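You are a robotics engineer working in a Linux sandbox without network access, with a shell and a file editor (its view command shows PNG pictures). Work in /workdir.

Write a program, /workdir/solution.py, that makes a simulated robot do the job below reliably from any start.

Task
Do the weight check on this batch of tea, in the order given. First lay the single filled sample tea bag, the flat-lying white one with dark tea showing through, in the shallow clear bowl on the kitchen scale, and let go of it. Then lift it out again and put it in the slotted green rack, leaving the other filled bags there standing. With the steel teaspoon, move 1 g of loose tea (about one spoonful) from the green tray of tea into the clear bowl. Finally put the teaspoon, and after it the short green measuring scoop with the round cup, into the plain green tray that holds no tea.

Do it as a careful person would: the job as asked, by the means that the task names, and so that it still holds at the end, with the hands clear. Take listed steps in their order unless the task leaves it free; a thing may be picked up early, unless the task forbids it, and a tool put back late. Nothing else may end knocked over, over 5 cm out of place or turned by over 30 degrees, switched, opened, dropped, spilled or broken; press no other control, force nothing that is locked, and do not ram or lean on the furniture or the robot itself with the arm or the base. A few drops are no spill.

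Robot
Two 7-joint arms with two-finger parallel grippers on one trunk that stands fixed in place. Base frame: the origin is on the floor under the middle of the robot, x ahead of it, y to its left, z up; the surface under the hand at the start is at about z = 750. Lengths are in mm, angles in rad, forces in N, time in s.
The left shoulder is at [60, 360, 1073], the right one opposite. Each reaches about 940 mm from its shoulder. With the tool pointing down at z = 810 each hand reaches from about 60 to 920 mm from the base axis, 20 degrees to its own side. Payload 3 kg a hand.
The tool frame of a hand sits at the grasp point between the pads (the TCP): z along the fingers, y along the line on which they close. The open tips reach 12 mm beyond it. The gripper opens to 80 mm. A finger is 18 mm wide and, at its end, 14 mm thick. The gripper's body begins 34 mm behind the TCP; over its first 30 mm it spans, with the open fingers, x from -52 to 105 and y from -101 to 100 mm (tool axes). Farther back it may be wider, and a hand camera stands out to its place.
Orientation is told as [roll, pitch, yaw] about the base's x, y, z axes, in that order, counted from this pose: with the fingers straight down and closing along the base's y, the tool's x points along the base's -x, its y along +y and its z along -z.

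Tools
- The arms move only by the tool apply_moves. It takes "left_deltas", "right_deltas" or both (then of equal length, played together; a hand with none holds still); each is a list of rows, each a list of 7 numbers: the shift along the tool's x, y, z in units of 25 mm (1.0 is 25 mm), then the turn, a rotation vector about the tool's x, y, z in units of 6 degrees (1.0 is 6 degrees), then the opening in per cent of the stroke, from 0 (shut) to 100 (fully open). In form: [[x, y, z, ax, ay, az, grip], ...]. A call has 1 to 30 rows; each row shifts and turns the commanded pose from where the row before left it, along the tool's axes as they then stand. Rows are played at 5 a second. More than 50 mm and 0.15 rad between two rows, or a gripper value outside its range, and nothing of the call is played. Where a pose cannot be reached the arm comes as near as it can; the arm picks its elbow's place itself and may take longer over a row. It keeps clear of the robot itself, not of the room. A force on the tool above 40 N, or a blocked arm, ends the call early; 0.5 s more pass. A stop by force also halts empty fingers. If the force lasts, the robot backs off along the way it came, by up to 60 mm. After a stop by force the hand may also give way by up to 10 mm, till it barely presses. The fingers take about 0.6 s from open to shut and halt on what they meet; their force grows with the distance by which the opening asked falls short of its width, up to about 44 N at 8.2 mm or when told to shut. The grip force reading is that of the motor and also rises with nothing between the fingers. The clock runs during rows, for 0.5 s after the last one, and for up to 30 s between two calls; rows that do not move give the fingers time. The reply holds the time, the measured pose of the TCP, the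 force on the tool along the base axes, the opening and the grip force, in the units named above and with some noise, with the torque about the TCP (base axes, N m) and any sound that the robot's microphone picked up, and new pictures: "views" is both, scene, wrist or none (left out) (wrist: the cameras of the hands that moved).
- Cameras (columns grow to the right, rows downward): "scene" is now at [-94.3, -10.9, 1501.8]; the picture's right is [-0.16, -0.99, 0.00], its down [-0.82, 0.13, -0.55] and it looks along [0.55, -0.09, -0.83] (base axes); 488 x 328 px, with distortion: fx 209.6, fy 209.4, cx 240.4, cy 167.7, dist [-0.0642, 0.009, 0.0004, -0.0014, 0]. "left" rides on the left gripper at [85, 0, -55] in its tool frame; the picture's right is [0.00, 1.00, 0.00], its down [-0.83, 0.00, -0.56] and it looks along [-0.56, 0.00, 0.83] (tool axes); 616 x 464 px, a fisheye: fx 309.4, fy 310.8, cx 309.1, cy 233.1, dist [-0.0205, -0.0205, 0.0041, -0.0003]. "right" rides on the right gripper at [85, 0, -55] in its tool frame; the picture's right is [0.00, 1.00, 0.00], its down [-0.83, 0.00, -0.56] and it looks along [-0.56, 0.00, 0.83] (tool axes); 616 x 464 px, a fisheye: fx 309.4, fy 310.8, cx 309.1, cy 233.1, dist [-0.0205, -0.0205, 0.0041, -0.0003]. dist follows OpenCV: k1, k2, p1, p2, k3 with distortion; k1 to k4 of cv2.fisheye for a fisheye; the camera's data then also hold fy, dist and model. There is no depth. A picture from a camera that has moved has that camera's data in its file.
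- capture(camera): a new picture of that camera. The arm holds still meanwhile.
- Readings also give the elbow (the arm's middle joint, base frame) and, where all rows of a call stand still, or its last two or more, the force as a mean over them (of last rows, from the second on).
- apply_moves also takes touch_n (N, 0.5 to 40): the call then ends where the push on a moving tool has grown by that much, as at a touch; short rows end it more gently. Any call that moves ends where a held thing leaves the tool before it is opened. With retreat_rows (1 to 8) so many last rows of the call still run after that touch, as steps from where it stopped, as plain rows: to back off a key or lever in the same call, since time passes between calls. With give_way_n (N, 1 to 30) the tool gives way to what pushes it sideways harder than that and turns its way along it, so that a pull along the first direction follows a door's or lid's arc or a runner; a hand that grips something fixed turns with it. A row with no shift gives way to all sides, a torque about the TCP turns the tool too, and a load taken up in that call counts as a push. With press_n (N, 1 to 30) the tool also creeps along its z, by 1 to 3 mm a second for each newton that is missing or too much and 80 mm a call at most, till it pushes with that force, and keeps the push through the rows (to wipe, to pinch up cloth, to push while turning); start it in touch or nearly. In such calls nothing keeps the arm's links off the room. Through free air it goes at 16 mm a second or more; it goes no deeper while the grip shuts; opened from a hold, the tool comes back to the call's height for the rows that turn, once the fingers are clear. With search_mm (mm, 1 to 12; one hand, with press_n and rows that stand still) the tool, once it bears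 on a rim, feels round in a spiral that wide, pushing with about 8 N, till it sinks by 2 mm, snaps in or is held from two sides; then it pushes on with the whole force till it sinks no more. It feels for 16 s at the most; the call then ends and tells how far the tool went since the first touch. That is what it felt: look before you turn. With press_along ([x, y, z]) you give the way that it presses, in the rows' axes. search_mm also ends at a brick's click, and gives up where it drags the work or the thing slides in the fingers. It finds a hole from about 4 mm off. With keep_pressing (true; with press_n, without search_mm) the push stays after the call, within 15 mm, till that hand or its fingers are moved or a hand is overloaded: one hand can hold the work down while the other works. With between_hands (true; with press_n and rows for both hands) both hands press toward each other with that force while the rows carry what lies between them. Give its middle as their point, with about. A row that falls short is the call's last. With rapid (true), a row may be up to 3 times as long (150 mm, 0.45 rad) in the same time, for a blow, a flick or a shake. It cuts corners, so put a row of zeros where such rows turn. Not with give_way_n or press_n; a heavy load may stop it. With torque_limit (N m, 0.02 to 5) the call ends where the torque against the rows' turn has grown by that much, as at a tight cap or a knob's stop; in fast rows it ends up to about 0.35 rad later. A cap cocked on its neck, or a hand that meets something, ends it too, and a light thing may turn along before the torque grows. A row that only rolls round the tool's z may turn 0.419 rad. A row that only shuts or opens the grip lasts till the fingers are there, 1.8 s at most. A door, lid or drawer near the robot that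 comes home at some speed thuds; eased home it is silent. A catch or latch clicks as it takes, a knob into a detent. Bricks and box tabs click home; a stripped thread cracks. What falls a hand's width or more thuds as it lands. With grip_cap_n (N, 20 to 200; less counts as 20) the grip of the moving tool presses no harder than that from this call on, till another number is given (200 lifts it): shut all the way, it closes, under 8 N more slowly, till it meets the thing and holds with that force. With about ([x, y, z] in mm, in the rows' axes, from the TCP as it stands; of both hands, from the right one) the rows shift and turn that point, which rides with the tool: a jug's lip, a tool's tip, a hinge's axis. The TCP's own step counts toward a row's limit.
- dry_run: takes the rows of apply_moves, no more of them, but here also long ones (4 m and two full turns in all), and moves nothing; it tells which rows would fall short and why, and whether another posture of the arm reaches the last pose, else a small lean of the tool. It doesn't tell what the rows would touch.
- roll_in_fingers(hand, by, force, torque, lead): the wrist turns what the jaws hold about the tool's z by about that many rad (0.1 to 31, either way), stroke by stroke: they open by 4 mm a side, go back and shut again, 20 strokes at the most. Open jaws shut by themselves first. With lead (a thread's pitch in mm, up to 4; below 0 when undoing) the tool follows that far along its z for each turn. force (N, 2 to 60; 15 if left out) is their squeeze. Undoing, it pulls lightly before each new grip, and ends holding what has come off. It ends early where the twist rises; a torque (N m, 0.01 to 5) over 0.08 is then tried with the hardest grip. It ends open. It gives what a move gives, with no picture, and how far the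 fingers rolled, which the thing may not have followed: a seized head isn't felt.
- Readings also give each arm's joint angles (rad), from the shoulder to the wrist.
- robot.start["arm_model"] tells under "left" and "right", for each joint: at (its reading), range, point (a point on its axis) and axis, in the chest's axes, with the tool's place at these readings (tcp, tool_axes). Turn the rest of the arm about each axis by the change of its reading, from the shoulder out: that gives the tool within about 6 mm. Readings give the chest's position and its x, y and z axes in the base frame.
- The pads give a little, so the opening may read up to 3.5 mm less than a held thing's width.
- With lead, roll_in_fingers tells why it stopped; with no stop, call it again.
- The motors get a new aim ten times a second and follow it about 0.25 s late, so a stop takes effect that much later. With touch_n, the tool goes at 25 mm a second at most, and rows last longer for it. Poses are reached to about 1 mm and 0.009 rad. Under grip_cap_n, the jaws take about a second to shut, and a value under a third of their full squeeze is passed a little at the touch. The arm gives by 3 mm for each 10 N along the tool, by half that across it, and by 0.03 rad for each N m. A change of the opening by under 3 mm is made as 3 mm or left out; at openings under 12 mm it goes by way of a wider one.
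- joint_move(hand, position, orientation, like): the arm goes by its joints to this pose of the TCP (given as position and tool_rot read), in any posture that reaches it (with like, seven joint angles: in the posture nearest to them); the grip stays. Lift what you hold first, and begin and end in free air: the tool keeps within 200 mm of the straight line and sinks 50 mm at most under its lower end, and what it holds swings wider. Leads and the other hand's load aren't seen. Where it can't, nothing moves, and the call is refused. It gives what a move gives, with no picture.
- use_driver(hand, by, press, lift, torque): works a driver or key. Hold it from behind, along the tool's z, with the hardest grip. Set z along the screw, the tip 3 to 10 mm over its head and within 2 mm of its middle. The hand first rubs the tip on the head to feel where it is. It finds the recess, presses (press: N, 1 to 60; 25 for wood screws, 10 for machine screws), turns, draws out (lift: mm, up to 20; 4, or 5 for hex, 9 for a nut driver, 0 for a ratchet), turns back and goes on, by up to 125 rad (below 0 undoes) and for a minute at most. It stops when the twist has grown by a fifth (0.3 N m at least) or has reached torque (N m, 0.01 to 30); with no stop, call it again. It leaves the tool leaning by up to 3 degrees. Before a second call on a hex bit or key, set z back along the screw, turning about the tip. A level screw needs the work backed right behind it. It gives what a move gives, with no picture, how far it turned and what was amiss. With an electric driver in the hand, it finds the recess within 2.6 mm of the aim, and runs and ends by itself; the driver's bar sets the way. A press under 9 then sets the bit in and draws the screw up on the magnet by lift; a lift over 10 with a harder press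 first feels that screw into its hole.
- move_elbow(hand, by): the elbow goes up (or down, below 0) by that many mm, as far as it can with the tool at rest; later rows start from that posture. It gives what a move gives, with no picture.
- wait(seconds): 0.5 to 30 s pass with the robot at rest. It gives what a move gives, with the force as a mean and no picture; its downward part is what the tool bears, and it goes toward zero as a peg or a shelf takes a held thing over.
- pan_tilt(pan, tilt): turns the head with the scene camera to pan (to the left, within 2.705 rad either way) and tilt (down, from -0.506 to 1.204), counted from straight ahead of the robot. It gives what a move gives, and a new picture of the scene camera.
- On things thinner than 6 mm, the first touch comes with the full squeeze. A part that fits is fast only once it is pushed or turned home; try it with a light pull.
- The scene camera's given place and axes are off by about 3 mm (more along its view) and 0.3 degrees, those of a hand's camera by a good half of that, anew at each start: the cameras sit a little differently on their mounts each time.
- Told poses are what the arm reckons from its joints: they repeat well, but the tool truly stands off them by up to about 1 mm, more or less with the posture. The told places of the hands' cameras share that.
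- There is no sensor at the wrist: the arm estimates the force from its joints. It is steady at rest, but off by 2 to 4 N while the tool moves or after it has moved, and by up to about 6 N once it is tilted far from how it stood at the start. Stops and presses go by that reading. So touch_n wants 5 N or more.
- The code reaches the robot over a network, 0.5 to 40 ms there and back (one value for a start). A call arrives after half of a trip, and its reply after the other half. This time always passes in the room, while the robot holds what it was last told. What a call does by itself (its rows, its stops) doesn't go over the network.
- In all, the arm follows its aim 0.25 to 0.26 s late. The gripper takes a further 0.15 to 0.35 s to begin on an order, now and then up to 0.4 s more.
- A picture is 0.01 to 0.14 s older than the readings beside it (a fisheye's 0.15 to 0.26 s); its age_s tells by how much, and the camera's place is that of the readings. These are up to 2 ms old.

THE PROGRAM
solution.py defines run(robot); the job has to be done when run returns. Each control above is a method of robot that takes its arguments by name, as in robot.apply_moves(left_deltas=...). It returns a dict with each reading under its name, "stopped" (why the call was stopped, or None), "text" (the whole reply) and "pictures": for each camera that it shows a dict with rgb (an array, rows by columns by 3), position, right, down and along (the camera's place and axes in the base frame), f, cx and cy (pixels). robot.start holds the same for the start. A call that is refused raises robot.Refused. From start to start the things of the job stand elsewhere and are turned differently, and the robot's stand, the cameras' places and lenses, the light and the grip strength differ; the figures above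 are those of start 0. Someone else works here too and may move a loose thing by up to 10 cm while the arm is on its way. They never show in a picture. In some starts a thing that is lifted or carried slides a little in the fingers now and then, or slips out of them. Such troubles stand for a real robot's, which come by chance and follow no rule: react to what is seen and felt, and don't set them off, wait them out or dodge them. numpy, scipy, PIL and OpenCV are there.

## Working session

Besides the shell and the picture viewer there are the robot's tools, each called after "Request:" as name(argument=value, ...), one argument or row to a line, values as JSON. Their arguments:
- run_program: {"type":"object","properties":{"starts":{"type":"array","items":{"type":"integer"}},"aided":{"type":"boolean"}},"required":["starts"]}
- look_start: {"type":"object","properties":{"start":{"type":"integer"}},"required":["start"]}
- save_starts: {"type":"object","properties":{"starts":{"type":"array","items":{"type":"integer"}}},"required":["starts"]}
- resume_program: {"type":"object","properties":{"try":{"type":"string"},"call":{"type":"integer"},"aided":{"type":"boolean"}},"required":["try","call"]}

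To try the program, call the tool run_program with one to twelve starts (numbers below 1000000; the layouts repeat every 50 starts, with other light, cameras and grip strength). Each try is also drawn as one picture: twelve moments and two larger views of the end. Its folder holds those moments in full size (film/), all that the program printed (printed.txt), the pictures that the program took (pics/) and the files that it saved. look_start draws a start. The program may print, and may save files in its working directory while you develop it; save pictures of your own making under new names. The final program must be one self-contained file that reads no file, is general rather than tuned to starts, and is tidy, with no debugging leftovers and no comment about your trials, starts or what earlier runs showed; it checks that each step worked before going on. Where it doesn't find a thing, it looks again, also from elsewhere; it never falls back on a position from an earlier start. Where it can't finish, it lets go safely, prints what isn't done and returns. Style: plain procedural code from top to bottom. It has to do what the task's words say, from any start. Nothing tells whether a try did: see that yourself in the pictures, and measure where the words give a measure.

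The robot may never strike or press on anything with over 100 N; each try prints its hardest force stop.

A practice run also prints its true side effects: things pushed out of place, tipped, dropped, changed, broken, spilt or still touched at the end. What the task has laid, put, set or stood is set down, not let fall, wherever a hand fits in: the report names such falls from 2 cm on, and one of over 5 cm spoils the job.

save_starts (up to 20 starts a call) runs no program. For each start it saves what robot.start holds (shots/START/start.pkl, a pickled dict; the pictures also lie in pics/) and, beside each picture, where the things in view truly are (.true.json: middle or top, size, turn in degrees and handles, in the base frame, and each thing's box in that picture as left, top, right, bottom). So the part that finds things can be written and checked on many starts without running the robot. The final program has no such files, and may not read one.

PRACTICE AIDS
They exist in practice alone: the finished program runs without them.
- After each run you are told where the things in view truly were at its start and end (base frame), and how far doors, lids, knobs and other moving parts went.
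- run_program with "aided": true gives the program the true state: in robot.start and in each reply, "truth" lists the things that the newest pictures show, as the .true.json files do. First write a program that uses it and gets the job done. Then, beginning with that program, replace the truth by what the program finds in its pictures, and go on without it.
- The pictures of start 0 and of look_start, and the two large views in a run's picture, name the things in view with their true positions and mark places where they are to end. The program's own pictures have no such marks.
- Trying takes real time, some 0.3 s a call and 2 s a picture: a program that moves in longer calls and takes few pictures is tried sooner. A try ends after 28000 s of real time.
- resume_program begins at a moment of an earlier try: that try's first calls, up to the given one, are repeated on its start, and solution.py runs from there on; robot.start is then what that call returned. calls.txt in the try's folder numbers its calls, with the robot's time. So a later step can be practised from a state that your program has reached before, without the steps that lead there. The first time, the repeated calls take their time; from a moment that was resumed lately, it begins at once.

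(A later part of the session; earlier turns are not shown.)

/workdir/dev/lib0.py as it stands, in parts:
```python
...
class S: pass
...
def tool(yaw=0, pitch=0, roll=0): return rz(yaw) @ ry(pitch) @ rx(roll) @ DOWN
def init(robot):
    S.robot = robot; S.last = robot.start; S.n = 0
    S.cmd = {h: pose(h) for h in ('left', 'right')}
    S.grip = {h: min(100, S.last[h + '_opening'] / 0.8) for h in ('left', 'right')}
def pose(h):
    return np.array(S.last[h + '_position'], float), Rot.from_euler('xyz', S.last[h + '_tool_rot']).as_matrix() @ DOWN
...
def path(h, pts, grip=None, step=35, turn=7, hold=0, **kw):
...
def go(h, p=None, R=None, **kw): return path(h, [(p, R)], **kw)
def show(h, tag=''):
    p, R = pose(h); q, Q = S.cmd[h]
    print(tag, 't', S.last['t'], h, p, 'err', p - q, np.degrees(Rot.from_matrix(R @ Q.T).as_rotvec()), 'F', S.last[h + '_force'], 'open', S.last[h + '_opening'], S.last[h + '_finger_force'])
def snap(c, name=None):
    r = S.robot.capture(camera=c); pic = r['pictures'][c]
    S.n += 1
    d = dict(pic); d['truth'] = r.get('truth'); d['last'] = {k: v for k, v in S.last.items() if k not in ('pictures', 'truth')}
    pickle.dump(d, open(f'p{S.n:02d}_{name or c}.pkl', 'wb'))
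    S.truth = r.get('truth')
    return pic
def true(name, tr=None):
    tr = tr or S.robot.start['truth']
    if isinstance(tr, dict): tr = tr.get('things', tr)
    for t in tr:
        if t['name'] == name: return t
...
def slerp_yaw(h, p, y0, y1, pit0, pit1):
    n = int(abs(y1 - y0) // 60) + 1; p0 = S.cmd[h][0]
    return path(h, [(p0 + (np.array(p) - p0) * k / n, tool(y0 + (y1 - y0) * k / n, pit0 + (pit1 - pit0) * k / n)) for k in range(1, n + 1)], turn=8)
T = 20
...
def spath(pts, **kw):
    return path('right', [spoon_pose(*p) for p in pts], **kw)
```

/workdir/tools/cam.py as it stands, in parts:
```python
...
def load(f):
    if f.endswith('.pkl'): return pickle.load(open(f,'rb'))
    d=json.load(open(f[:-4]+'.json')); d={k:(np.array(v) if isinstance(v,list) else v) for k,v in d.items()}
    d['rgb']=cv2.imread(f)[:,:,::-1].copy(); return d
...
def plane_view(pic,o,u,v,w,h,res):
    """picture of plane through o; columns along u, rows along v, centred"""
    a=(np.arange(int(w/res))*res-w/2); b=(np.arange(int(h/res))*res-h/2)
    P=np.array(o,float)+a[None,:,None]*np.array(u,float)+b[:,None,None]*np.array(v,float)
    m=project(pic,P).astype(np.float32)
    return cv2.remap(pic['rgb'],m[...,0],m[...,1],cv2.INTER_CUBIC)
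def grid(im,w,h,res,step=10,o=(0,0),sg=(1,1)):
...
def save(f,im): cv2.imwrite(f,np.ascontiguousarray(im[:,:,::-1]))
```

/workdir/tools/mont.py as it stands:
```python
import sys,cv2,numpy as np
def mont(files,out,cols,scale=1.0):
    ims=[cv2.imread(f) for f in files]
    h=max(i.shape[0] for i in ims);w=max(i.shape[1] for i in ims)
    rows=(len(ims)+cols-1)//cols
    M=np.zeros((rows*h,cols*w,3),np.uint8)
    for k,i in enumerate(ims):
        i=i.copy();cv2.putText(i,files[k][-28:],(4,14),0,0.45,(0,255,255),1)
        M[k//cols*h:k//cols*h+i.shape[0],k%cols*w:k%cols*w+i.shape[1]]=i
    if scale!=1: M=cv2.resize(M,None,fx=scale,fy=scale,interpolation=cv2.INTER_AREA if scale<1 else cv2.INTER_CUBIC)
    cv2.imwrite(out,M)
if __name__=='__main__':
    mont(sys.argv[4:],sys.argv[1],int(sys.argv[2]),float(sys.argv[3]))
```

Request:
run_program(
  starts=[0],
  aided=true,
)

```text
start 0: the program ran to its end; ended at 40 s after 31 calls; force stops 1, the hardest at 48 N; side effects: scale bowl was pushed out of place; basket was pushed out of place; teaspoon is still touched; picture: runs/004_start0/film.png
truly, at the start (base frame, mm): sample tea bag middle [540.0, 117.0, 757.0], turned -90.0 degrees; weighing bowl middle [679.0, -264.0, 801.0], turned -90.0 degrees; slotted rack middle [751.0, 315.0, 781.0], turned -90.0 degrees; teaspoon middle [469.0, -115.0, 757.0], turned -93.0 degrees; tea tray middle [752.0, -80.0, 780.0], turned -88.0 degrees; bright green tray middle [741.0, 86.0, 780.0], turned -87.0 degrees; measuring scoop middle [485.0, -246.0, 763.0], turned 167.0 degrees; tare button middle [589.0, -251.0, 772.0], slid to -0.0 (shut 0.0, open 2.0); power button middle [595.0, -231.0, 772.0], slid to -0.0 (shut 0.0, open 2.0); kitchen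 scale middle [656.0, -258.0, 766.0], turned -105.0 degrees; empty tea bag middle [716.0, -415.0, 797.0]; filled tea bag middle [653.0, 223.0, 825.0], turned -89.0 degrees; pink basket middle [697.0, -412.0, 786.0], turned -91.0 degrees; bag bundle middle [745.0, -414.0, 798.0], turned -91.0 degrees; empty tea bag middle [626.0, -402.0, 756.0]; empty tea bag middle [627.0, -406.0, 758.0]
truly, at the end (base frame, mm): sample tea bag middle [540.0, 117.0, 757.0], turned -90.0 degrees; weighing bowl middle [663.0, -357.0, 785.0], turned -86.0 degrees; slotted rack middle [751.0, 315.0, 781.0], turned -90.0 degrees; teaspoon middle [667.0, -266.0, 865.0], turned 2.0 degrees; tea tray middle [747.0, -129.0, 780.0], turned -87.0 degrees; bright green tray middle [741.0, 86.0, 780.0], turned -87.0 degrees; measuring scoop middle [485.0, -246.0, 763.0], turned 167.0 degrees; kitchen scale middle [656.0, -261.0, 766.0], turned -104.0 degrees; tare button middle [589.0, -255.0, 772.0], slid to -0.0 (shut 0.0, open 2.0); power button middle [594.0, -235.0, 772.0], slid to -0.0 (shut 0.0, open 2.0); empty tea bag middle [722.0, -491.0, 796.0]; bag bundle middle [749.0, -483.0, 798.0], turned -73.0 degrees; bag bundle middle [774.0, -476.0, 798.0], turned -74.0 degrees; pink basket middle [703.0, -496.0, 786.0], turned -74.0 degrees; bag bundle middle [798.0, -469.0, 798.0], turned -73.0 degrees; empty tea bag middle [632.0, -504.0, 758.0]
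truly, parts that move: tare button slides from 0 (shut) to 2 (open) mm: -0 at the start, -0 to -0 on the way, -0 at the end; power button slides from 0 (shut) to 2 (open) mm: -0 at the start, -0 to -0 on the way, -0 at the end
0.0, 2.0]}, {'name': 'tare button', 'centre': [589.0, -251.0, 772.0], 'handles': [[589.0, -251.0, 774.0]], 'moves': 'slides', 'axis': [0.12, -0.03, -0.99], 'now': -0.0, 'shut_open': [0.0, 2.0]}, {'name': 'kitchen scale', 'centre': [656.0, -258.0, 766.0], 'size': [136.0, 176.0, 32.0], 'yaw': -105.0, 'tilt': 0, 'foot_top_z': [750.0, 782.0]}, {'name': 'green spoon', 'centre': [750.0, 125.0, 762.0], 'size': [151.0, 39.0, 39.0], 'yaw': 0.0, 'tilt': 18, 'foot_top_z': [720.0, 803.0]}, {'name': 'filled tea bag', 'centre': [653.0, 223.0, 825.0], 'size': [72.0, 16.0, 100.0], 'yaw': -89.0, 'tilt': 0, 'foot_top_z': [775.0, 875.0]}, {'name': 'filled tea bag', 'centre': [673.0, 224.0, 825.0], 'size': [72.0, 17.0, 101.0], 'yaw': -90.0, 'tilt': 0, 'foot_top_z': [775.0, 876.0]}, {'name': 'filled tea bag', 'centre': [690.0, 223.0, 824.0], 'size': [72.0, 16.0, 99.0], 'yaw': -89.0, 'tilt': 0, 'foot_top_z': [775.0, 874.0]}, {'name': 'filled tea bag', 'centre': [707.0, 222.0, 826.0], 'size': [72.0, 16.0, 103.0], 'yaw': -90.0, 'tilt': 0, 'foot_top_z': [775.0, 878.0]}, {'name': 'filled tea bag', 'centre': [728.0, 223.0, 825.0], 'size': [72.0, 16.0, 101.0], 'yaw': -91.0, 'tilt': 0, 'foot_top_z': [775.0, 876.0]}]
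bowl t 29.3 right [ 604.1 -266.7  830.4] err [-1.   0.3 -0.6] [-0.1  0.3  0.1] F [0.4, 0.1, 0.8] open 5.9 44.4
pour t 31.9 right [ 606.3 -266.3  839. ] err [-0.9  0.4 -0.7] [ 0.1  0.  -0. ] F [-0.7, -0.5, 1.2] open 5.9 43.9
pour t 34.1 right [ 618.2 -266.6  857.7] err [-0.7 -0.3 -1. ] [ 0.1  0.3 -0. ] F [0.1, -0.8, -2.6] open 5.9 44.1
pour t 36.5 right [ 634.3 -265.5  873. ] err [-0.7  0.2 -1. ] [ 0.1 -0.  -0.1] F [0.5, -0.9, -0.3] open 5.9 44.2
t: 38.7
left_position: [450.2, 329.4, 1050.1]
left_tool_rot: [-0.002, -0.002, 0.0]
left_force: [-1.1, 0.8, 0.7]
left_ft_torque: [-0.2, -0.09, 0.01]
left_opening: 80.1
left_finger_force: 0.1
left_joint angles: [0.159, -0.459, -0.079, 2.594, -0.04, 1.005, 0.11]
left_elbow: [-4.0, 377.0, 1392.9]
right_position: [554.5, -266.6, 875.3]
right_tool_rot: [0.002, 0.346, -3.103]
right_force: [-0.2, 1.3, -1.7]
right_ft_torque: [-0.24, -0.07, -0.12]
right_opening: 5.9
right_finger_force: 44.3
right_joint angles: [-0.279, 0.201, 0.347, 2.538, -0.819, 0.101, -2.325]
right_elbow: [200.9, -370.9, 1367.0]
right joints allow a turn about the tool's z of: [5.934, -1.571]
chest position: [0.3, 0.0, 1073.0]
chest axes: [[1.0, -0.0001, -0.0002], [0.0001, 1.0, 0.0], [0.0002, 0.0, 1.0]]
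head pan, tilt: [-0.157, 0.986]
stops so far: 1, the hardest at 48 N
```

```bash
cd /workdir; cut -c1-260 runs/004_start0/printed.txt | head -16; python3 tools/mont.py view/a.png 4 0.75 $(ls runs/004_start0/pics/*.png | sed -n '4,15p')
```

```text
 t 5.1 right [ 469.6 -100.3  825.7] err [-0.2 -0.3 -0.3] [-0.3  0.1 -0.1] F [-1.1, 0.4, 1.1] open 30.4 0.1
STOP stopped in row 2 (right hand): the force on the tool changed by as much as was asked; the commanded pose now lies on the row's line, as far along as the tool got
touch t 7.4 right [469.9 -99.9 765. ] err [0. 0. 0.] [0. 0. 0.] F [-1.9, -0.9, 1.4] open 30.4 0.1
 t 8.1 right [ 469.9 -100.1  766. ] err [ 0.  -0.2 -0.5] [-0.1  0.1  0.3] F [-1.1, -1.4, 1.4] open 30.4 0.1
shut t 10.6 right [ 469.9 -100.2  765.9] err [ 0.  -0.3 -0.6] [-0.1  0.1  0.3] F [-1.2, -1.2, 1.4] open 5.9 44.0
lift t 12.0 right [ 469.4 -100.4  885.7] err [-0.4 -0.4 -0.3] [-0.  -0.1  0.4] F [-0.5, -1.0, -1.8] open 5.9 43.9
{'name': 'teaspoon', 'centre': [468.0, -115.0, 876.0], 'size': [140.0, 29.0, 14.0], 'yaw': -93.0, 'tilt': 2, 'foot_top_z': [867.0, 885.0], 'handles': [[470.0, -96.0, 877.0]]}
 t 14.9 right [560.4 -81.3 880.4] err [0.4 0.7 0.4] [ 0.1 -0.2  0.3] F [-0.5, -0.1, -1.7] open 5.6 43.8
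{'name': 'tea tray', 'centre': [752.0, -80.0, 780.0], 'size': [155.0, 289.0, 60.0], 'yaw': -89.0, 'tilt': 0, 'foot_top_z': [750.0, 810.0]} {'name': 'teaspoon', 'centre': [625.0, -83.0, 817.0], 'size': [140.0, 29.0, 14.0], 'yaw': 1.0, 'tilt': 26, 'foot_top_z': 
STOP stopped in row 7 (right hand): the force on the tool passed its limit at 48 N (the readings are from after the stop); the commanded pose is now the measured one
in t 18.7 right [622.9 -81.4 822.7] err [0. 0. 0.] [0. 0. 0.] F [-0.9, -0.7, 3.4] open 5.6 43.8
fw t 21.3 right [658.3 -81.1 803.9] err [ 2.2  2.7 11.9] [ 0.1 -0.3  0.2] F [-0.4, 0.7, 25.0] open 5.9 44.2
up t 23.2 right [657.1 -81.9 803.8] err [2.  2.1 7.8] [ 0.3 -0.2 -0.1] F [4.1, -0.2, 18.7] open 6.3 43.6
up t 24.9 right [654.2 -83.9 854.8] err [-0.9  0.1 -1.2] [ 0.2  0.  -0.1] F [0.5, -1.7, -0.2] open 5.9 44.5
[{'name': 'sample tea bag', 'centre': [540.0, 117.0, 757.0], 'size': [72.0, 16.0, 100.0], 'yaw': -90.0, 'tilt': 93, 'foot_top_z': [746.0, 768.0]}, {'name': 'weighing bowl', 'centre': [679.0, -264.0, 801.0], 'size': [159.0, 159.0, 38.0], 'yaw': -90.0, 'tilt': 0
bowl t 29.3 right [ 604.1 -266.7  830.4] err [-1.   0.3 -0.6] [-0.1  0.3  0.1] F [0.4, 0.1, 0.8] open 5.9 44.4
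```

View /workdir/view/a.png

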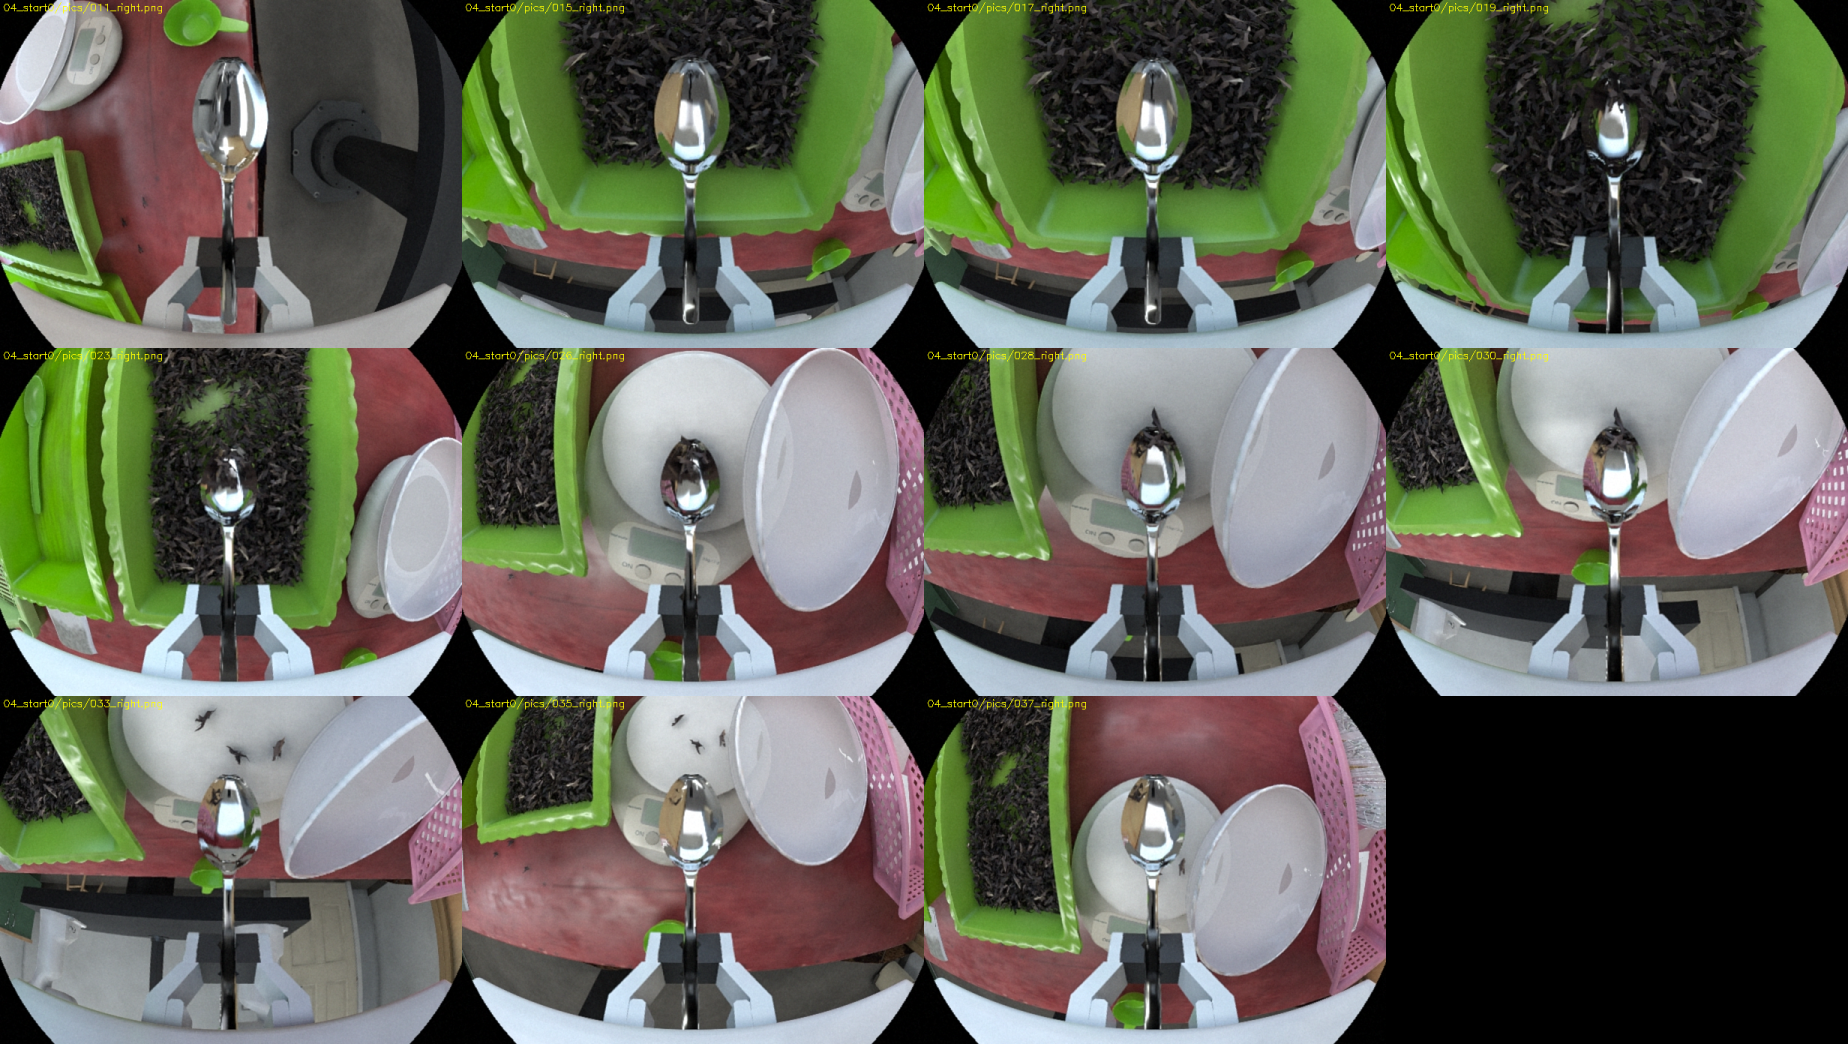

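```bash
cd /workdir; cat > /tmp/a.py <<'E'
import sys; sys.path.insert(0,'tools')
from cam import *
import glob
r='runs/002_start0/'
pics=[load(r+'p05_tea.pkl'),load(r+'p06_tea2.pkl'),load(r+'p04_bowl.pkl'),load('runs/003_start0/p04_shut.pkl'),load('runs/003_start0/p10_carry.pkl')]
zs=np.arange(748,795,1.0); res=.5; W,H=320,180
def g(p,z): 
    im=cv2.cvtColor(plane_view(p,[752,-80,z],[1,0,0],[0,-1,0],W,H,res),cv2.COLOR_RGB2GRAY).astype(np.float32)
    im=cv2.GaussianBlur(im,(0,0),1.0); im=im-cv2.GaussianBlur(im,(0,0),5); return im/np.sqrt(cv2.GaussianBlur(im*im,(0,0),8)+4)
C=[]
for z in zs:
    a=[g(p,z) for p in pics[:4]]
    C.append(cv2.GaussianBlur(a[0]*a[1]+a[0]*a[3]+a[1]*a[3]+.5*a[0]*a[2],(0,0),10))
C=np.array(C); Z=zs[C.argmax(0)]
for y in range(-40,50,10): print(-80-y,' '.join('%3d'%(Z[int((y+H/2)/res),int((x+W/2)/res)]-750) for x in range(-130,140,10)))
print('    ',' '.join('%3d'%(752+x) for x in range(-130,140,10)))
A=grid(plane_view(pics[3],[752,-80,810],[1,0,0],[0,-1,0],W,H,res),W,H,res,o=(0,0))
B=grid(plane_view(pics[1],[752,-80,765],[1,0,0],[0,-1,0],W,H,res),W,H,res,o=(0,0))
out=[np.hstack([A,B])]
row=[]
for s in range(1,13):
    t=[t for t in json.load(open(f'shots/{s}/pics/000_scene.true.json'))['things'] if t['name']=='tea tray'][0]
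    row.append(plane_view(load(f'shots/{s}/pics/000_right.png'),t['centre'][:2]+[765],[1,0,0],[0,-1,0],W,H,1))
for k in range(3): out.append(np.hstack(row[4*k:4*k+4]))
p=load(r+'p03_scale.pkl'); z=plane_view(p,[605,-245,776],[0,-1,0],[-1,0,0],128,40,.1)
out.append(z)
save('view/a.png',np.vstack(out))
E
python3 /tmp/a.py
```

```text
-40  12   2  33  34  42  17  39  40  40  34  32   8   2  20   7  29  28  33  32  41  -2  -1  44   4  -1  44  44
-50  10  35  34   3  40  40  37  38  40  20  18  12  15  11  11  13  32  29  32  40  44  44  33  44  16  44  44
-60   9  34  35  44  36  42  42  33  10  10  19  15  15  13  17  15  13  22  31  34  42  44   1  32  17  27   0
-70   8  34  21  35  36  41  42  44   1  22  21  17  14  11  16   9   8  20  27  33  44  44  14  15  -2  27  -1
-80   8  32   1  42  37  16  37  33  28  44  24  17  21  12  11  10   9  28  27  33  35   7   5   3  19  44   4
-90   9  33  30  41  43  44  39  38  33  31  23  10  17  15   9  14  11  32  29  33  44  44   5  10  23  44  16
-100  11   1   1  43  35  12  35  37  38  29  22  23  15  14  27  15   7  36  37  41  41  44  37  44  44  41  40
-110  13  12  36  36  42  32  42  36  37  29  29  18  13   9  13  15  32  31  37  35   7  44   3  44  44  27  25
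-120  17  43  38  38  43  43  42  36  21  22  24  32  31  25  24  22   8  34  33  36  42  43  44  44  33  21  20
     622 632 642 652 662 672 682 692 702 712 722 732 742 752 762 772 782 792 802 812 822 832 842 852 862 872 882
```

View /workdir/view/a.png

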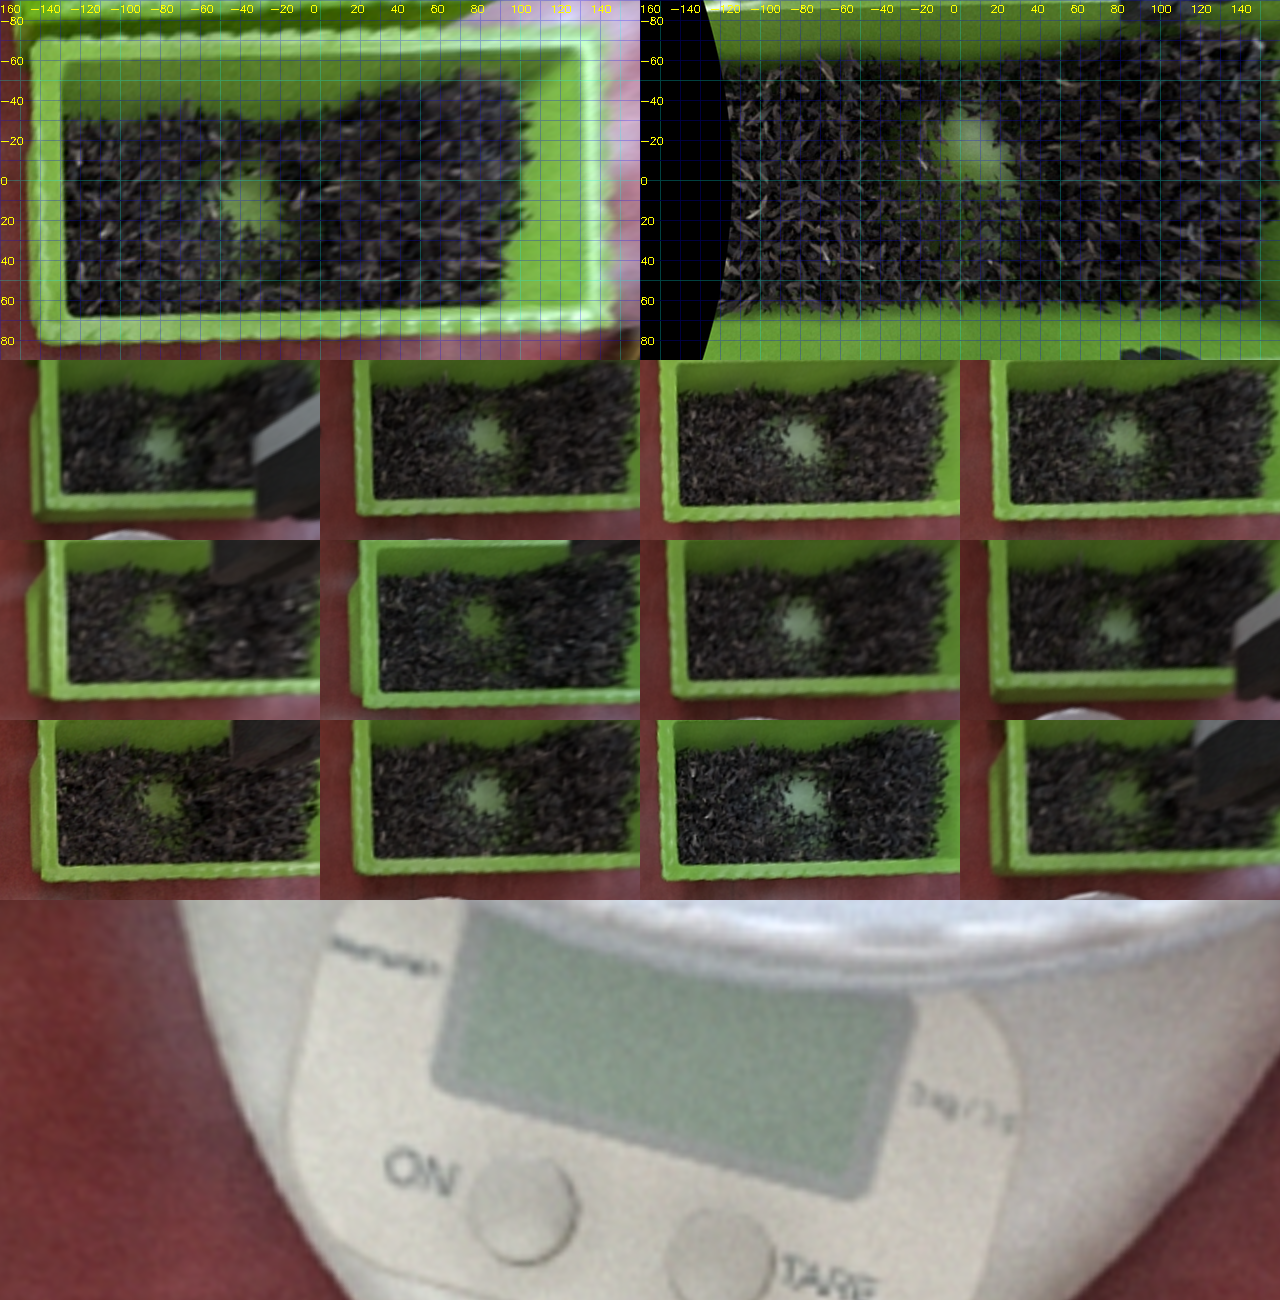

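```bash
cd /workdir; cat > dev/e4.py <<'E'
def scoop(tag, x0, z0, a0, x1, z1, a1, y=-80):
    spath([([x0, y, 850], 2, 0), ([x0, y, 810], 2, a0)])
    spath([([x0, y, z0], 2, a0)], step=10); 
    spath([([x1, y + 1, z1], 2, a1)], step=6, turn=3); show('right', 'fw'); snap('right', tag + 'fw')
    spath([([x1 + 3, y + 1, 805], 2, 0), ([x1, y + 1, 865], 2, 0)], step=6, turn=3); snap('right', tag + 'up')
    spath([([690, -264, 865], 2, 0)], step=15); snap('right', tag + 'over')
    spath([([685, -264, 835], 2, 20), ([682, -264, 802], 2, 45), ([680, -264, 800], 2, 60)], step=8, turn=4, hold=4); show('right', 'pour')
    spath([([680, -264, 850], 2, 30), ([620, -264, 870], 2, 0)]); snap('right', tag + 'after')
    print(S.last['text'].split('head pan')[1])
def run(robot):
    init(robot)
    go('left', [450, 330, 1050])
    R = tool(180, 30)
    slerp_yaw('right', [560, -204, 880], 0, 180, 0, 30)
    go('right', [594, -204, 800], R, grip=40); snap('right', 'button')
    go('right', [595, -204, 783], R, touch_n=8, step=5); show('right', 'pressed'); print(S.last['text'].split('head pan')[1])
    go('right', [560, -230, 850], R); robot.wait(seconds=3); snap('right', 'on')
    sp = true('teaspoon'); c = np.array(sp['centre']); a = np.radians(sp['yaw']); u = np.array([np.cos(a), np.sin(a), 0])
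    g = c - 15 * u; g[2] = 750 + 16
    yaw = sp['yaw'] + 180
    R = tool(yaw, T)
    go('right', g + [0, 0, 110], R, grip=30)
    go('right', g + [0, 0, 10], R)
    go('right', g - [0, 0, 6], R, touch_n=6, step=10); show('right', 'touch')
    p, _ = pose('right'); go('right', p + [0, 0, 1.5], R); show('right')
    go('right', None, None, grip=0); go('right', None, None, hold=3); show('right', 'shut')
    go('right', g + [0, 0, 120], R); show('right', 'lift')
    slerp_yaw('right', [560, -82, 880], yaw, 182, T, T); show('right')
    scoop('a', 785, 775, 20, 835, 773, 12)
    scoop('b', 785, 775, 20, 835, 773, 12)
    scoop('c', 785, 765, 25, 850, 768, 15, y=-95)
E
cat dev/lib0.py dev/e4.py > solution.py
```

```text
(no output)
```

Request:
run_program(
  starts=[0],
  aided=true,
)

```text
start 0: the program ran to its end; ended at 91 s after 49 calls; force stops 0; side effects: scale power was changed; scale power was pressed out of turn; teaspoon is still touched; picture: runs/005_start0/film.png
truly, at the start (base frame, mm): sample tea bag middle [540.0, 117.0, 757.0], turned -90.0 degrees; weighing bowl middle [679.0, -264.0, 801.0], turned -90.0 degrees; slotted rack middle [751.0, 315.0, 781.0], turned -90.0 degrees; teaspoon middle [469.0, -115.0, 757.0], turned -93.0 degrees; tea tray middle [752.0, -80.0, 780.0], turned -88.0 degrees; bright green tray middle [741.0, 86.0, 780.0], turned -87.0 degrees; measuring scoop middle [485.0, -246.0, 763.0], turned 167.0 degrees; tare button middle [589.0, -251.0, 772.0], slid to -0.0 (shut 0.0, open 2.0); power button middle [595.0, -231.0, 772.0], slid to -0.0 (shut 0.0, open 2.0); kitchen scale middle [656.0, -258.0, 766.0], turned -105.0 degrees; empty tea bag middle [716.0, -415.0, 797.0]; filled tea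 bag middle [653.0, 223.0, 825.0], turned -89.0 degrees; pink basket middle [697.0, -412.0, 786.0], turned -91.0 degrees; bag bundle middle [745.0, -414.0, 798.0], turned -91.0 degrees; empty tea bag middle [626.0, -402.0, 756.0]; empty tea bag middle [627.0, -406.0, 758.0]
truly, at the end (base frame, mm): sample tea bag middle [540.0, 117.0, 757.0], turned -90.0 degrees; weighing bowl middle [679.0, -264.0, 801.0], turned -90.0 degrees; slotted rack middle [751.0, 315.0, 781.0], turned -90.0 degrees; teaspoon middle [538.0, -266.0, 861.0], turned 2.0 degrees; tea tray middle [752.0, -80.0, 780.0], turned -88.0 degrees; bright green tray middle [741.0, 86.0, 780.0], turned -87.0 degrees; measuring scoop middle [485.0, -246.0, 763.0], turned 167.0 degrees; tare button middle [589.0, -251.0, 772.0], slid to -0.0 (shut 0.0, open 2.0); power button middle [595.0, -231.0, 772.0], slid to -0.0 (shut 0.0, open 2.0); kitchen scale middle [656.0, -258.0, 766.0], turned -105.0 degrees; empty tea bag middle [626.0, -402.0, 756.0]; empty tea bag middle [617.0, -408.0, 754.0]; empty tea bag middle [627.0, -406.0, 758.0]; empty tea bag middle [626.0, -413.0, 755.0]; empty tea bag middle [637.0, -416.0, 757.0]; pink basket middle [697.0, -412.0, 786.0], turned -91.0 degrees
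truly, parts that move: tare button slides from 0 (shut) to 2 (open) mm: -0 at the start, -0 to -0 on the way, -0 at the end; power button slides from 0 (shut) to 2 (open) mm: -0 at the start, -0 to 1.3 on the way, -0 at the end
STOP stopped in row 4 (right hand): the force on the tool changed by as much as was asked; the commanded pose now lies on the row's line, as far along as the tool got
pressed t 10.2 right [ 594.9 -204.3  787.7] err [0. 0. 0.] [0. 0. 0.] F [0.9, -1.7, 0.4] open 39.9 0.1
, tilt: [-0.157, 0.986]
heard: click
stopped in row 4 (right hand): the force on the tool changed by as much as was asked; the commanded pose now lies on the row's line, as far along as the tool got
STOP stopped in row 2 (right hand): the force on the tool changed by as much as was asked; the commanded pose now lies on the row's line, as far along as the tool got
touch t 20.7 right [470.4 -99.8 765. ] err [0. 0. 0.] [0. 0. 0.] F [-0.3, -0.8, 1.5] open 30.1 0.2
 t 21.4 right [470.6 -99.8 766. ] err [ 0.2  0.  -0.5] [-0.  -0.2 -0. ] F [-0.2, -0.5, -0.2] open 30.1 0.1
shut t 23.9 right [470.7 -99.9 765.9] err [ 0.3 -0.1 -0.6] [ 0.1  0.3 -0. ] F [-0.3, -1.7, -0.7] open 5.9 43.5
lift t 25.2 right [469.4 -99.6 886.4] err [-0.4  0.4  0.4] [ 0.1  0.4 -0. ] F [0.5, -2.1, -0.3] open 5.9 43.6
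 t 28.2 right [560.1 -81.4 880.1] err [0.1 0.6 0.1] [0.  0.1 0. ] F [-0.5, -0.7, -2.1] open 5.9 44.1
fw t 33.8 right [752.8 -82.5 797.1] err [-0.4 -0.6  0.6] [-0.1  0.1 -0.3] F [-0.7, 0.3, -0.3] open 5.6 43.9
pour t 45.8 right [ 642.3 -265.1  876.4] err [-0.4  0.2 -0.2] [-0.1 -0.  -0.3] F [-0.8, -2.0, 0.7] open 5.6 44.1
, tilt: [-0.157, 0.986]
fw t 54.8 right [752.8 -82.1 796.2] err [-0.4 -0.2 -0.3] [ 0.1 -0.  -0. ] F [-1.5, -0.7, -0.3] open 4.9 44.6
pour t 66.7 right [ 641.9 -264.2  876. ] err [-0.8  1.1 -0.6] [-0.1 -0.1 -0.3] F [-1.7, 0.0, 1.3] open 4.9 43.7
, tilt: [-0.157, 0.986]
fw t 76.4 right [769.5 -96.6 795.6] err [ 0.   0.2 -0.2] [-0.1 -0.1  0.1] F [-1.0, -0.6, 0.8] open 4.9 44.2
pour t 88.6 right [ 642.7 -265.   875.7] err [-0.   0.3 -0.9] [ 0.1  0.2 -0.2] F [-1.9, -1.9, -0.2] open 4.9 43.9
, tilt: [-0.157, 0.986]
```

```bash
cd /workdir; python3 tools/mont.py view/a.png 4 0.75 $(ls runs/005_start0/pics/*.png | sed -n '6,17p')
```

```text
(no output)
```

View /workdir/view/a.png

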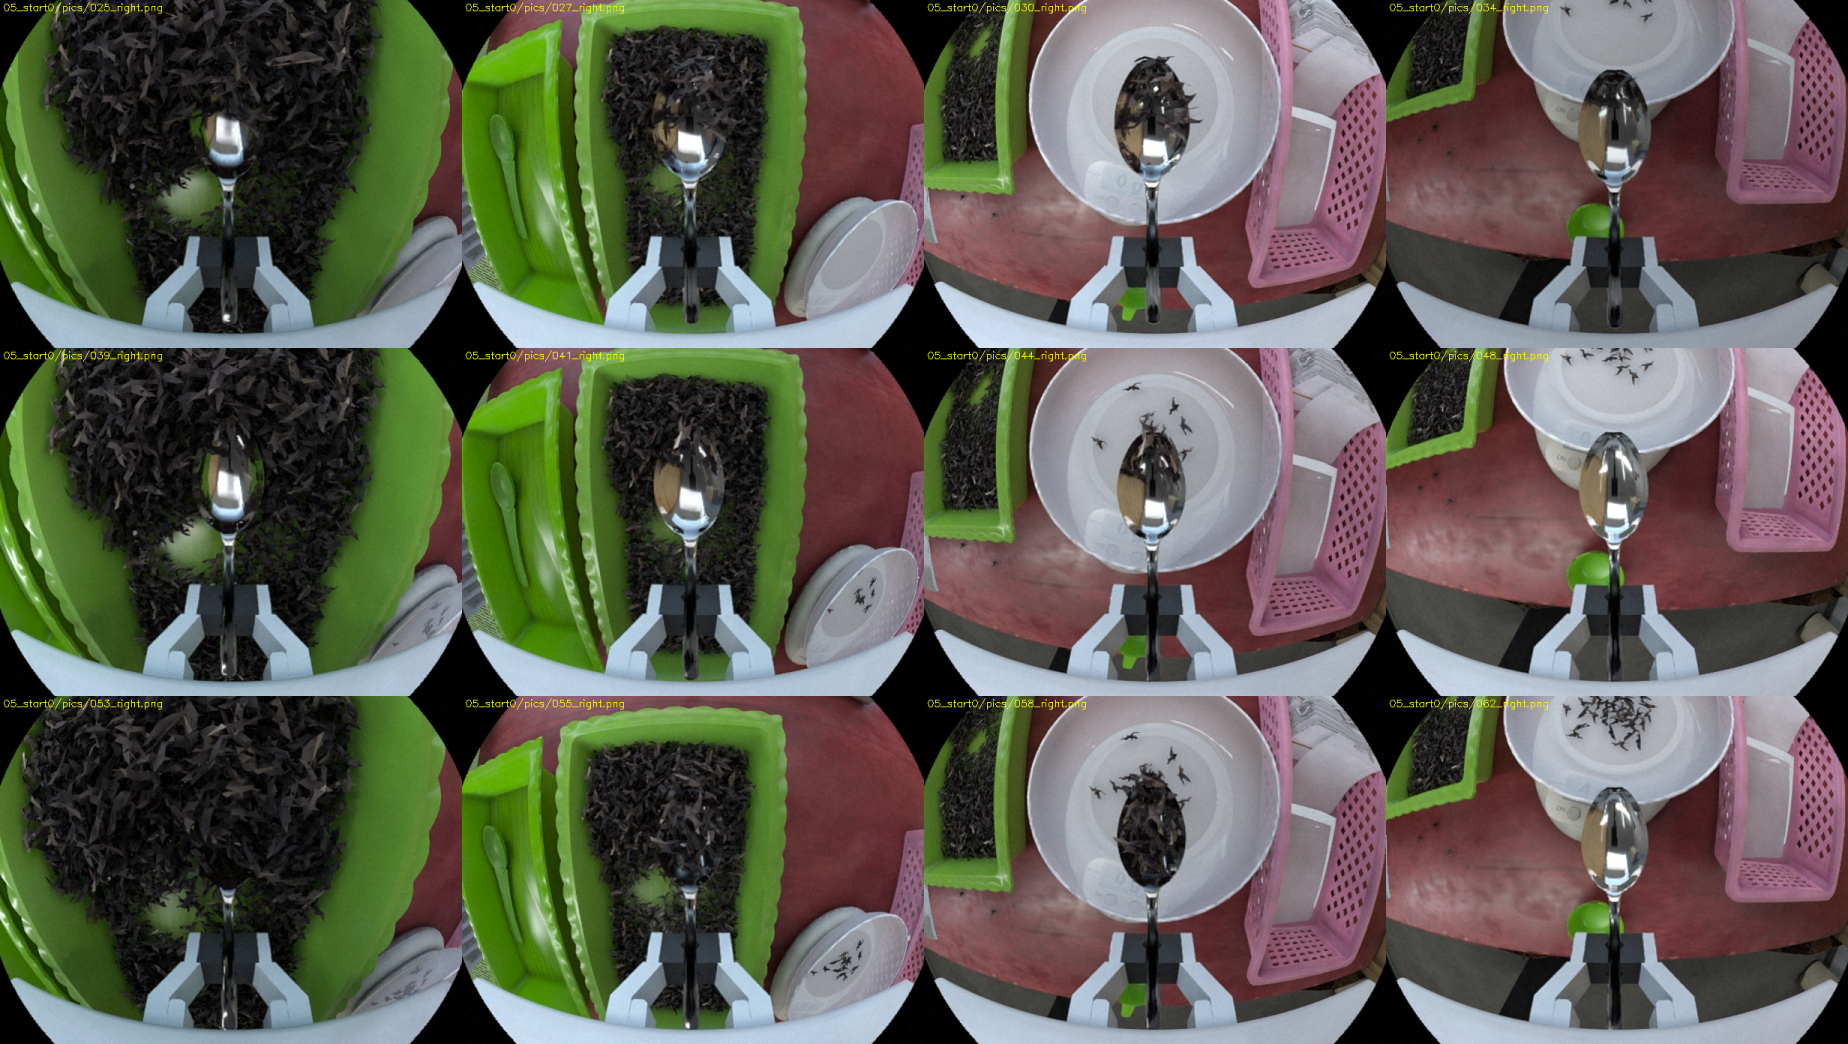

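```bash
cd /workdir; cat > /tmp/a.py <<'E'
import sys; sys.path.insert(0,'tools')
from cam import *
import glob
from scipy.spatial.transform import Rotation as Rot
r='runs/005_start0/'
rows=[[],[],[]]
for f in sorted(glob.glob(r+'p*.pkl')):
    p=load(f); t=[t for t in p['truth'] if t['name']=='teaspoon']
    if t:
        R=Rot.from_euler('xyz',p['last']['right_tool_rot']).as_matrix()@np.diag([-1,1,-1])
        print(f[-14:],t[0]['tilt'],np.round(R.T@(np.array(t[0]['centre'])-p['last']['right_position'])),p['last']['right_opening'])
    if 'after' in f or '_on' in f:
        rows[0].append(plane_view(p,[612,-245,776],[0,-1,0],[-1,0,0],80,40,.2))
        rows[1].append(plane_view(p,[679,-264,786],[0,-1,0],[-1,0,0],100,100,.25))
    if 'over' in f or '_on' in f:
        rows[2].append(cv2.resize(p['rgb'][50:250,209:409],None,fx=2,fy=2,interpolation=cv2.INTER_CUBIC))
save('view/a.png',np.vstack([np.hstack(r) for r in rows]))
E
python3 /tmp/a.py
```

```text
p01_button.pkl 0 [-130.  -89.  -25.] 39.9
rt0/p02_on.pkl 0 [-125. -115.   36.] 39.9
t0/p03_afw.pkl 12 [ 8. -0. 13.] 5.6
t0/p04_aup.pkl 2 [ 8. -0. 13.] 5.6
/p05_aover.pkl 2 [ 9.  0. 13.] 5.6
p06_aafter.pkl 4 [ 6. -0. 14.] 5.2
t0/p07_bfw.pkl 16 [ 4. -1. 14.] 4.9
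t0/p08_bup.pkl 9 [ 3. -0. 14.] 4.9
/p09_bover.pkl 8 [-0. -0. 13.] 4.9
p10_bafter.pkl 8 [-0. -0. 13.] 4.9
t0/p11_cfw.pkl 21 [ 0. -1. 14.] 4.9
t0/p12_cup.pkl 8 [ 0. -0. 14.] 4.9
/p13_cover.pkl 7 [ 0. -1. 14.] 4.9
p14_cafter.pkl 9 [-2. -0. 14.] 4.9
```

View /workdir/view/a.png

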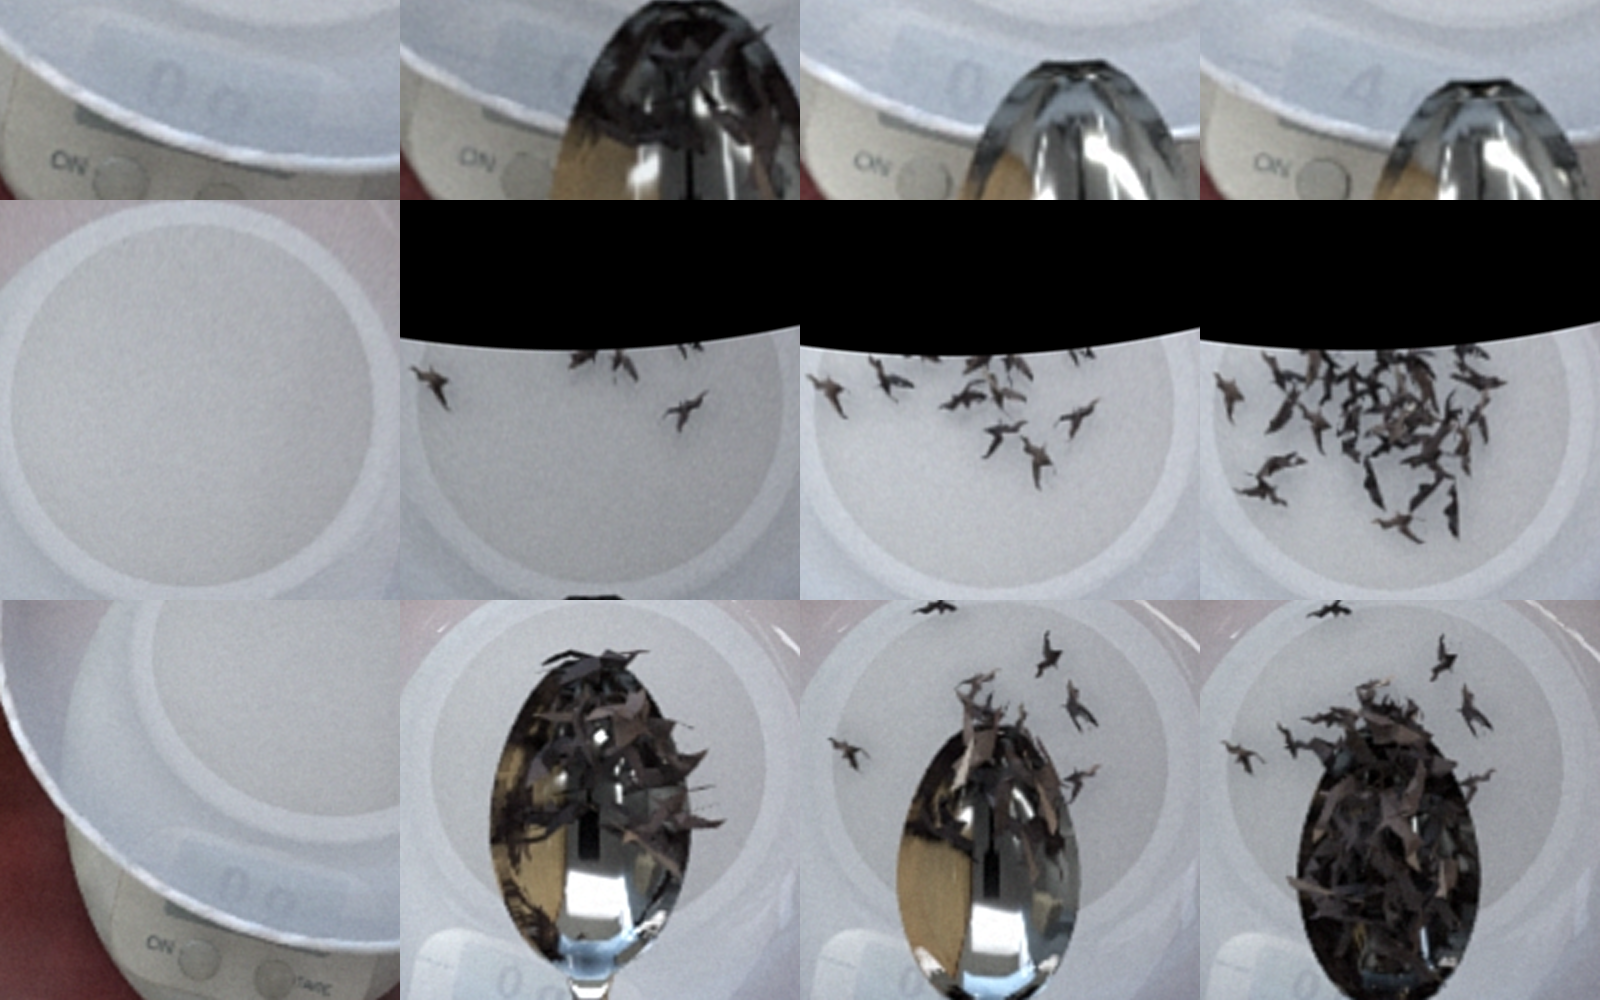

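```bash
cd /workdir; sed -n '12,20p' runs/005_start0/calls.txt; cat >> dev/lib0.py <<'E'
def inhand(name='teaspoon', h='right'):
    t = true(name, S.truth); p, R = pose(h)
    if t: print('   inhand', R.T @ (np.array(t['centre']) - p), 'tilt', t['tilt'], 'yaw', t['yaw'], 'open', S.last[h + '_opening'], S.last[h + '_finger_force'], 't', S.last['t'])
E
cat > dev/e5.py <<'E'
def scoop(tag, x0, z0, a0, x1, z1, a1, y, px, py):
    spath([([x0, y, 865], 2, 0), ([x0, y, 810], 2, a0)], grip_cap_n=20)
    spath([([x0, y, z0], 2, a0)], step=15); 
    spath([([x1, y + 1, z1], 2, a1), ([x1 + 3, y + 1, 805], 2, 0), ([x1, y + 1, 865], 2, 0)], step=8, turn=3)
    spath([([690, -264, 865], 2, 0)], step=25); snap('right', tag + 'over'); inhand()
    spath([([px + 5, py - 12, 835], 2, 20), ([px, py - 12, 802], 2, 38)], step=15, turn=6)
    spath([([px, py + 12, 800], 2, 58)], step=8, turn=2.5, hold=2)
    spath([([680, -264, 850], 2, 30), ([700, -200, 865], 2, 0)]); snap('right', tag + 'after'); inhand()
    spath([([690, -205, 865], 2, 0), ([560, -205, 855], 2, -15)], hold=5); snap('right', tag + 'disp')
    spath([([600, -205, 870], 2, 0)])
def run(robot):
    init(robot); S.grip['right'] = 0
    scoop('a', 785, 775, 20, 832, 774, 12, -80, 700, -264)
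    scoop('b', 785, 775, 20, 830, 775, 12, -48, 660, -245)
    scoop('c', 785, 775, 20, 830, 775, 12, -112, 660, -283)
    scoop('d', 800, 778, 20, 850, 778, 12, -80, 690, -238)
    scoop('e', 800, 778, 20, 848, 778, 12, -48, 690, -290)
E
cat dev/lib0.py dev/e5.py > solution.py
```

```text
12 21.4 s apply_moves
13 22.6 s apply_moves
14 23.9 s apply_moves
15 25.2 s apply_moves
16 28.2 s apply_moves
17 30.3 s apply_moves
18 31.7 s apply_moves
19 33.8 s apply_moves
20 33.9 s capture
```

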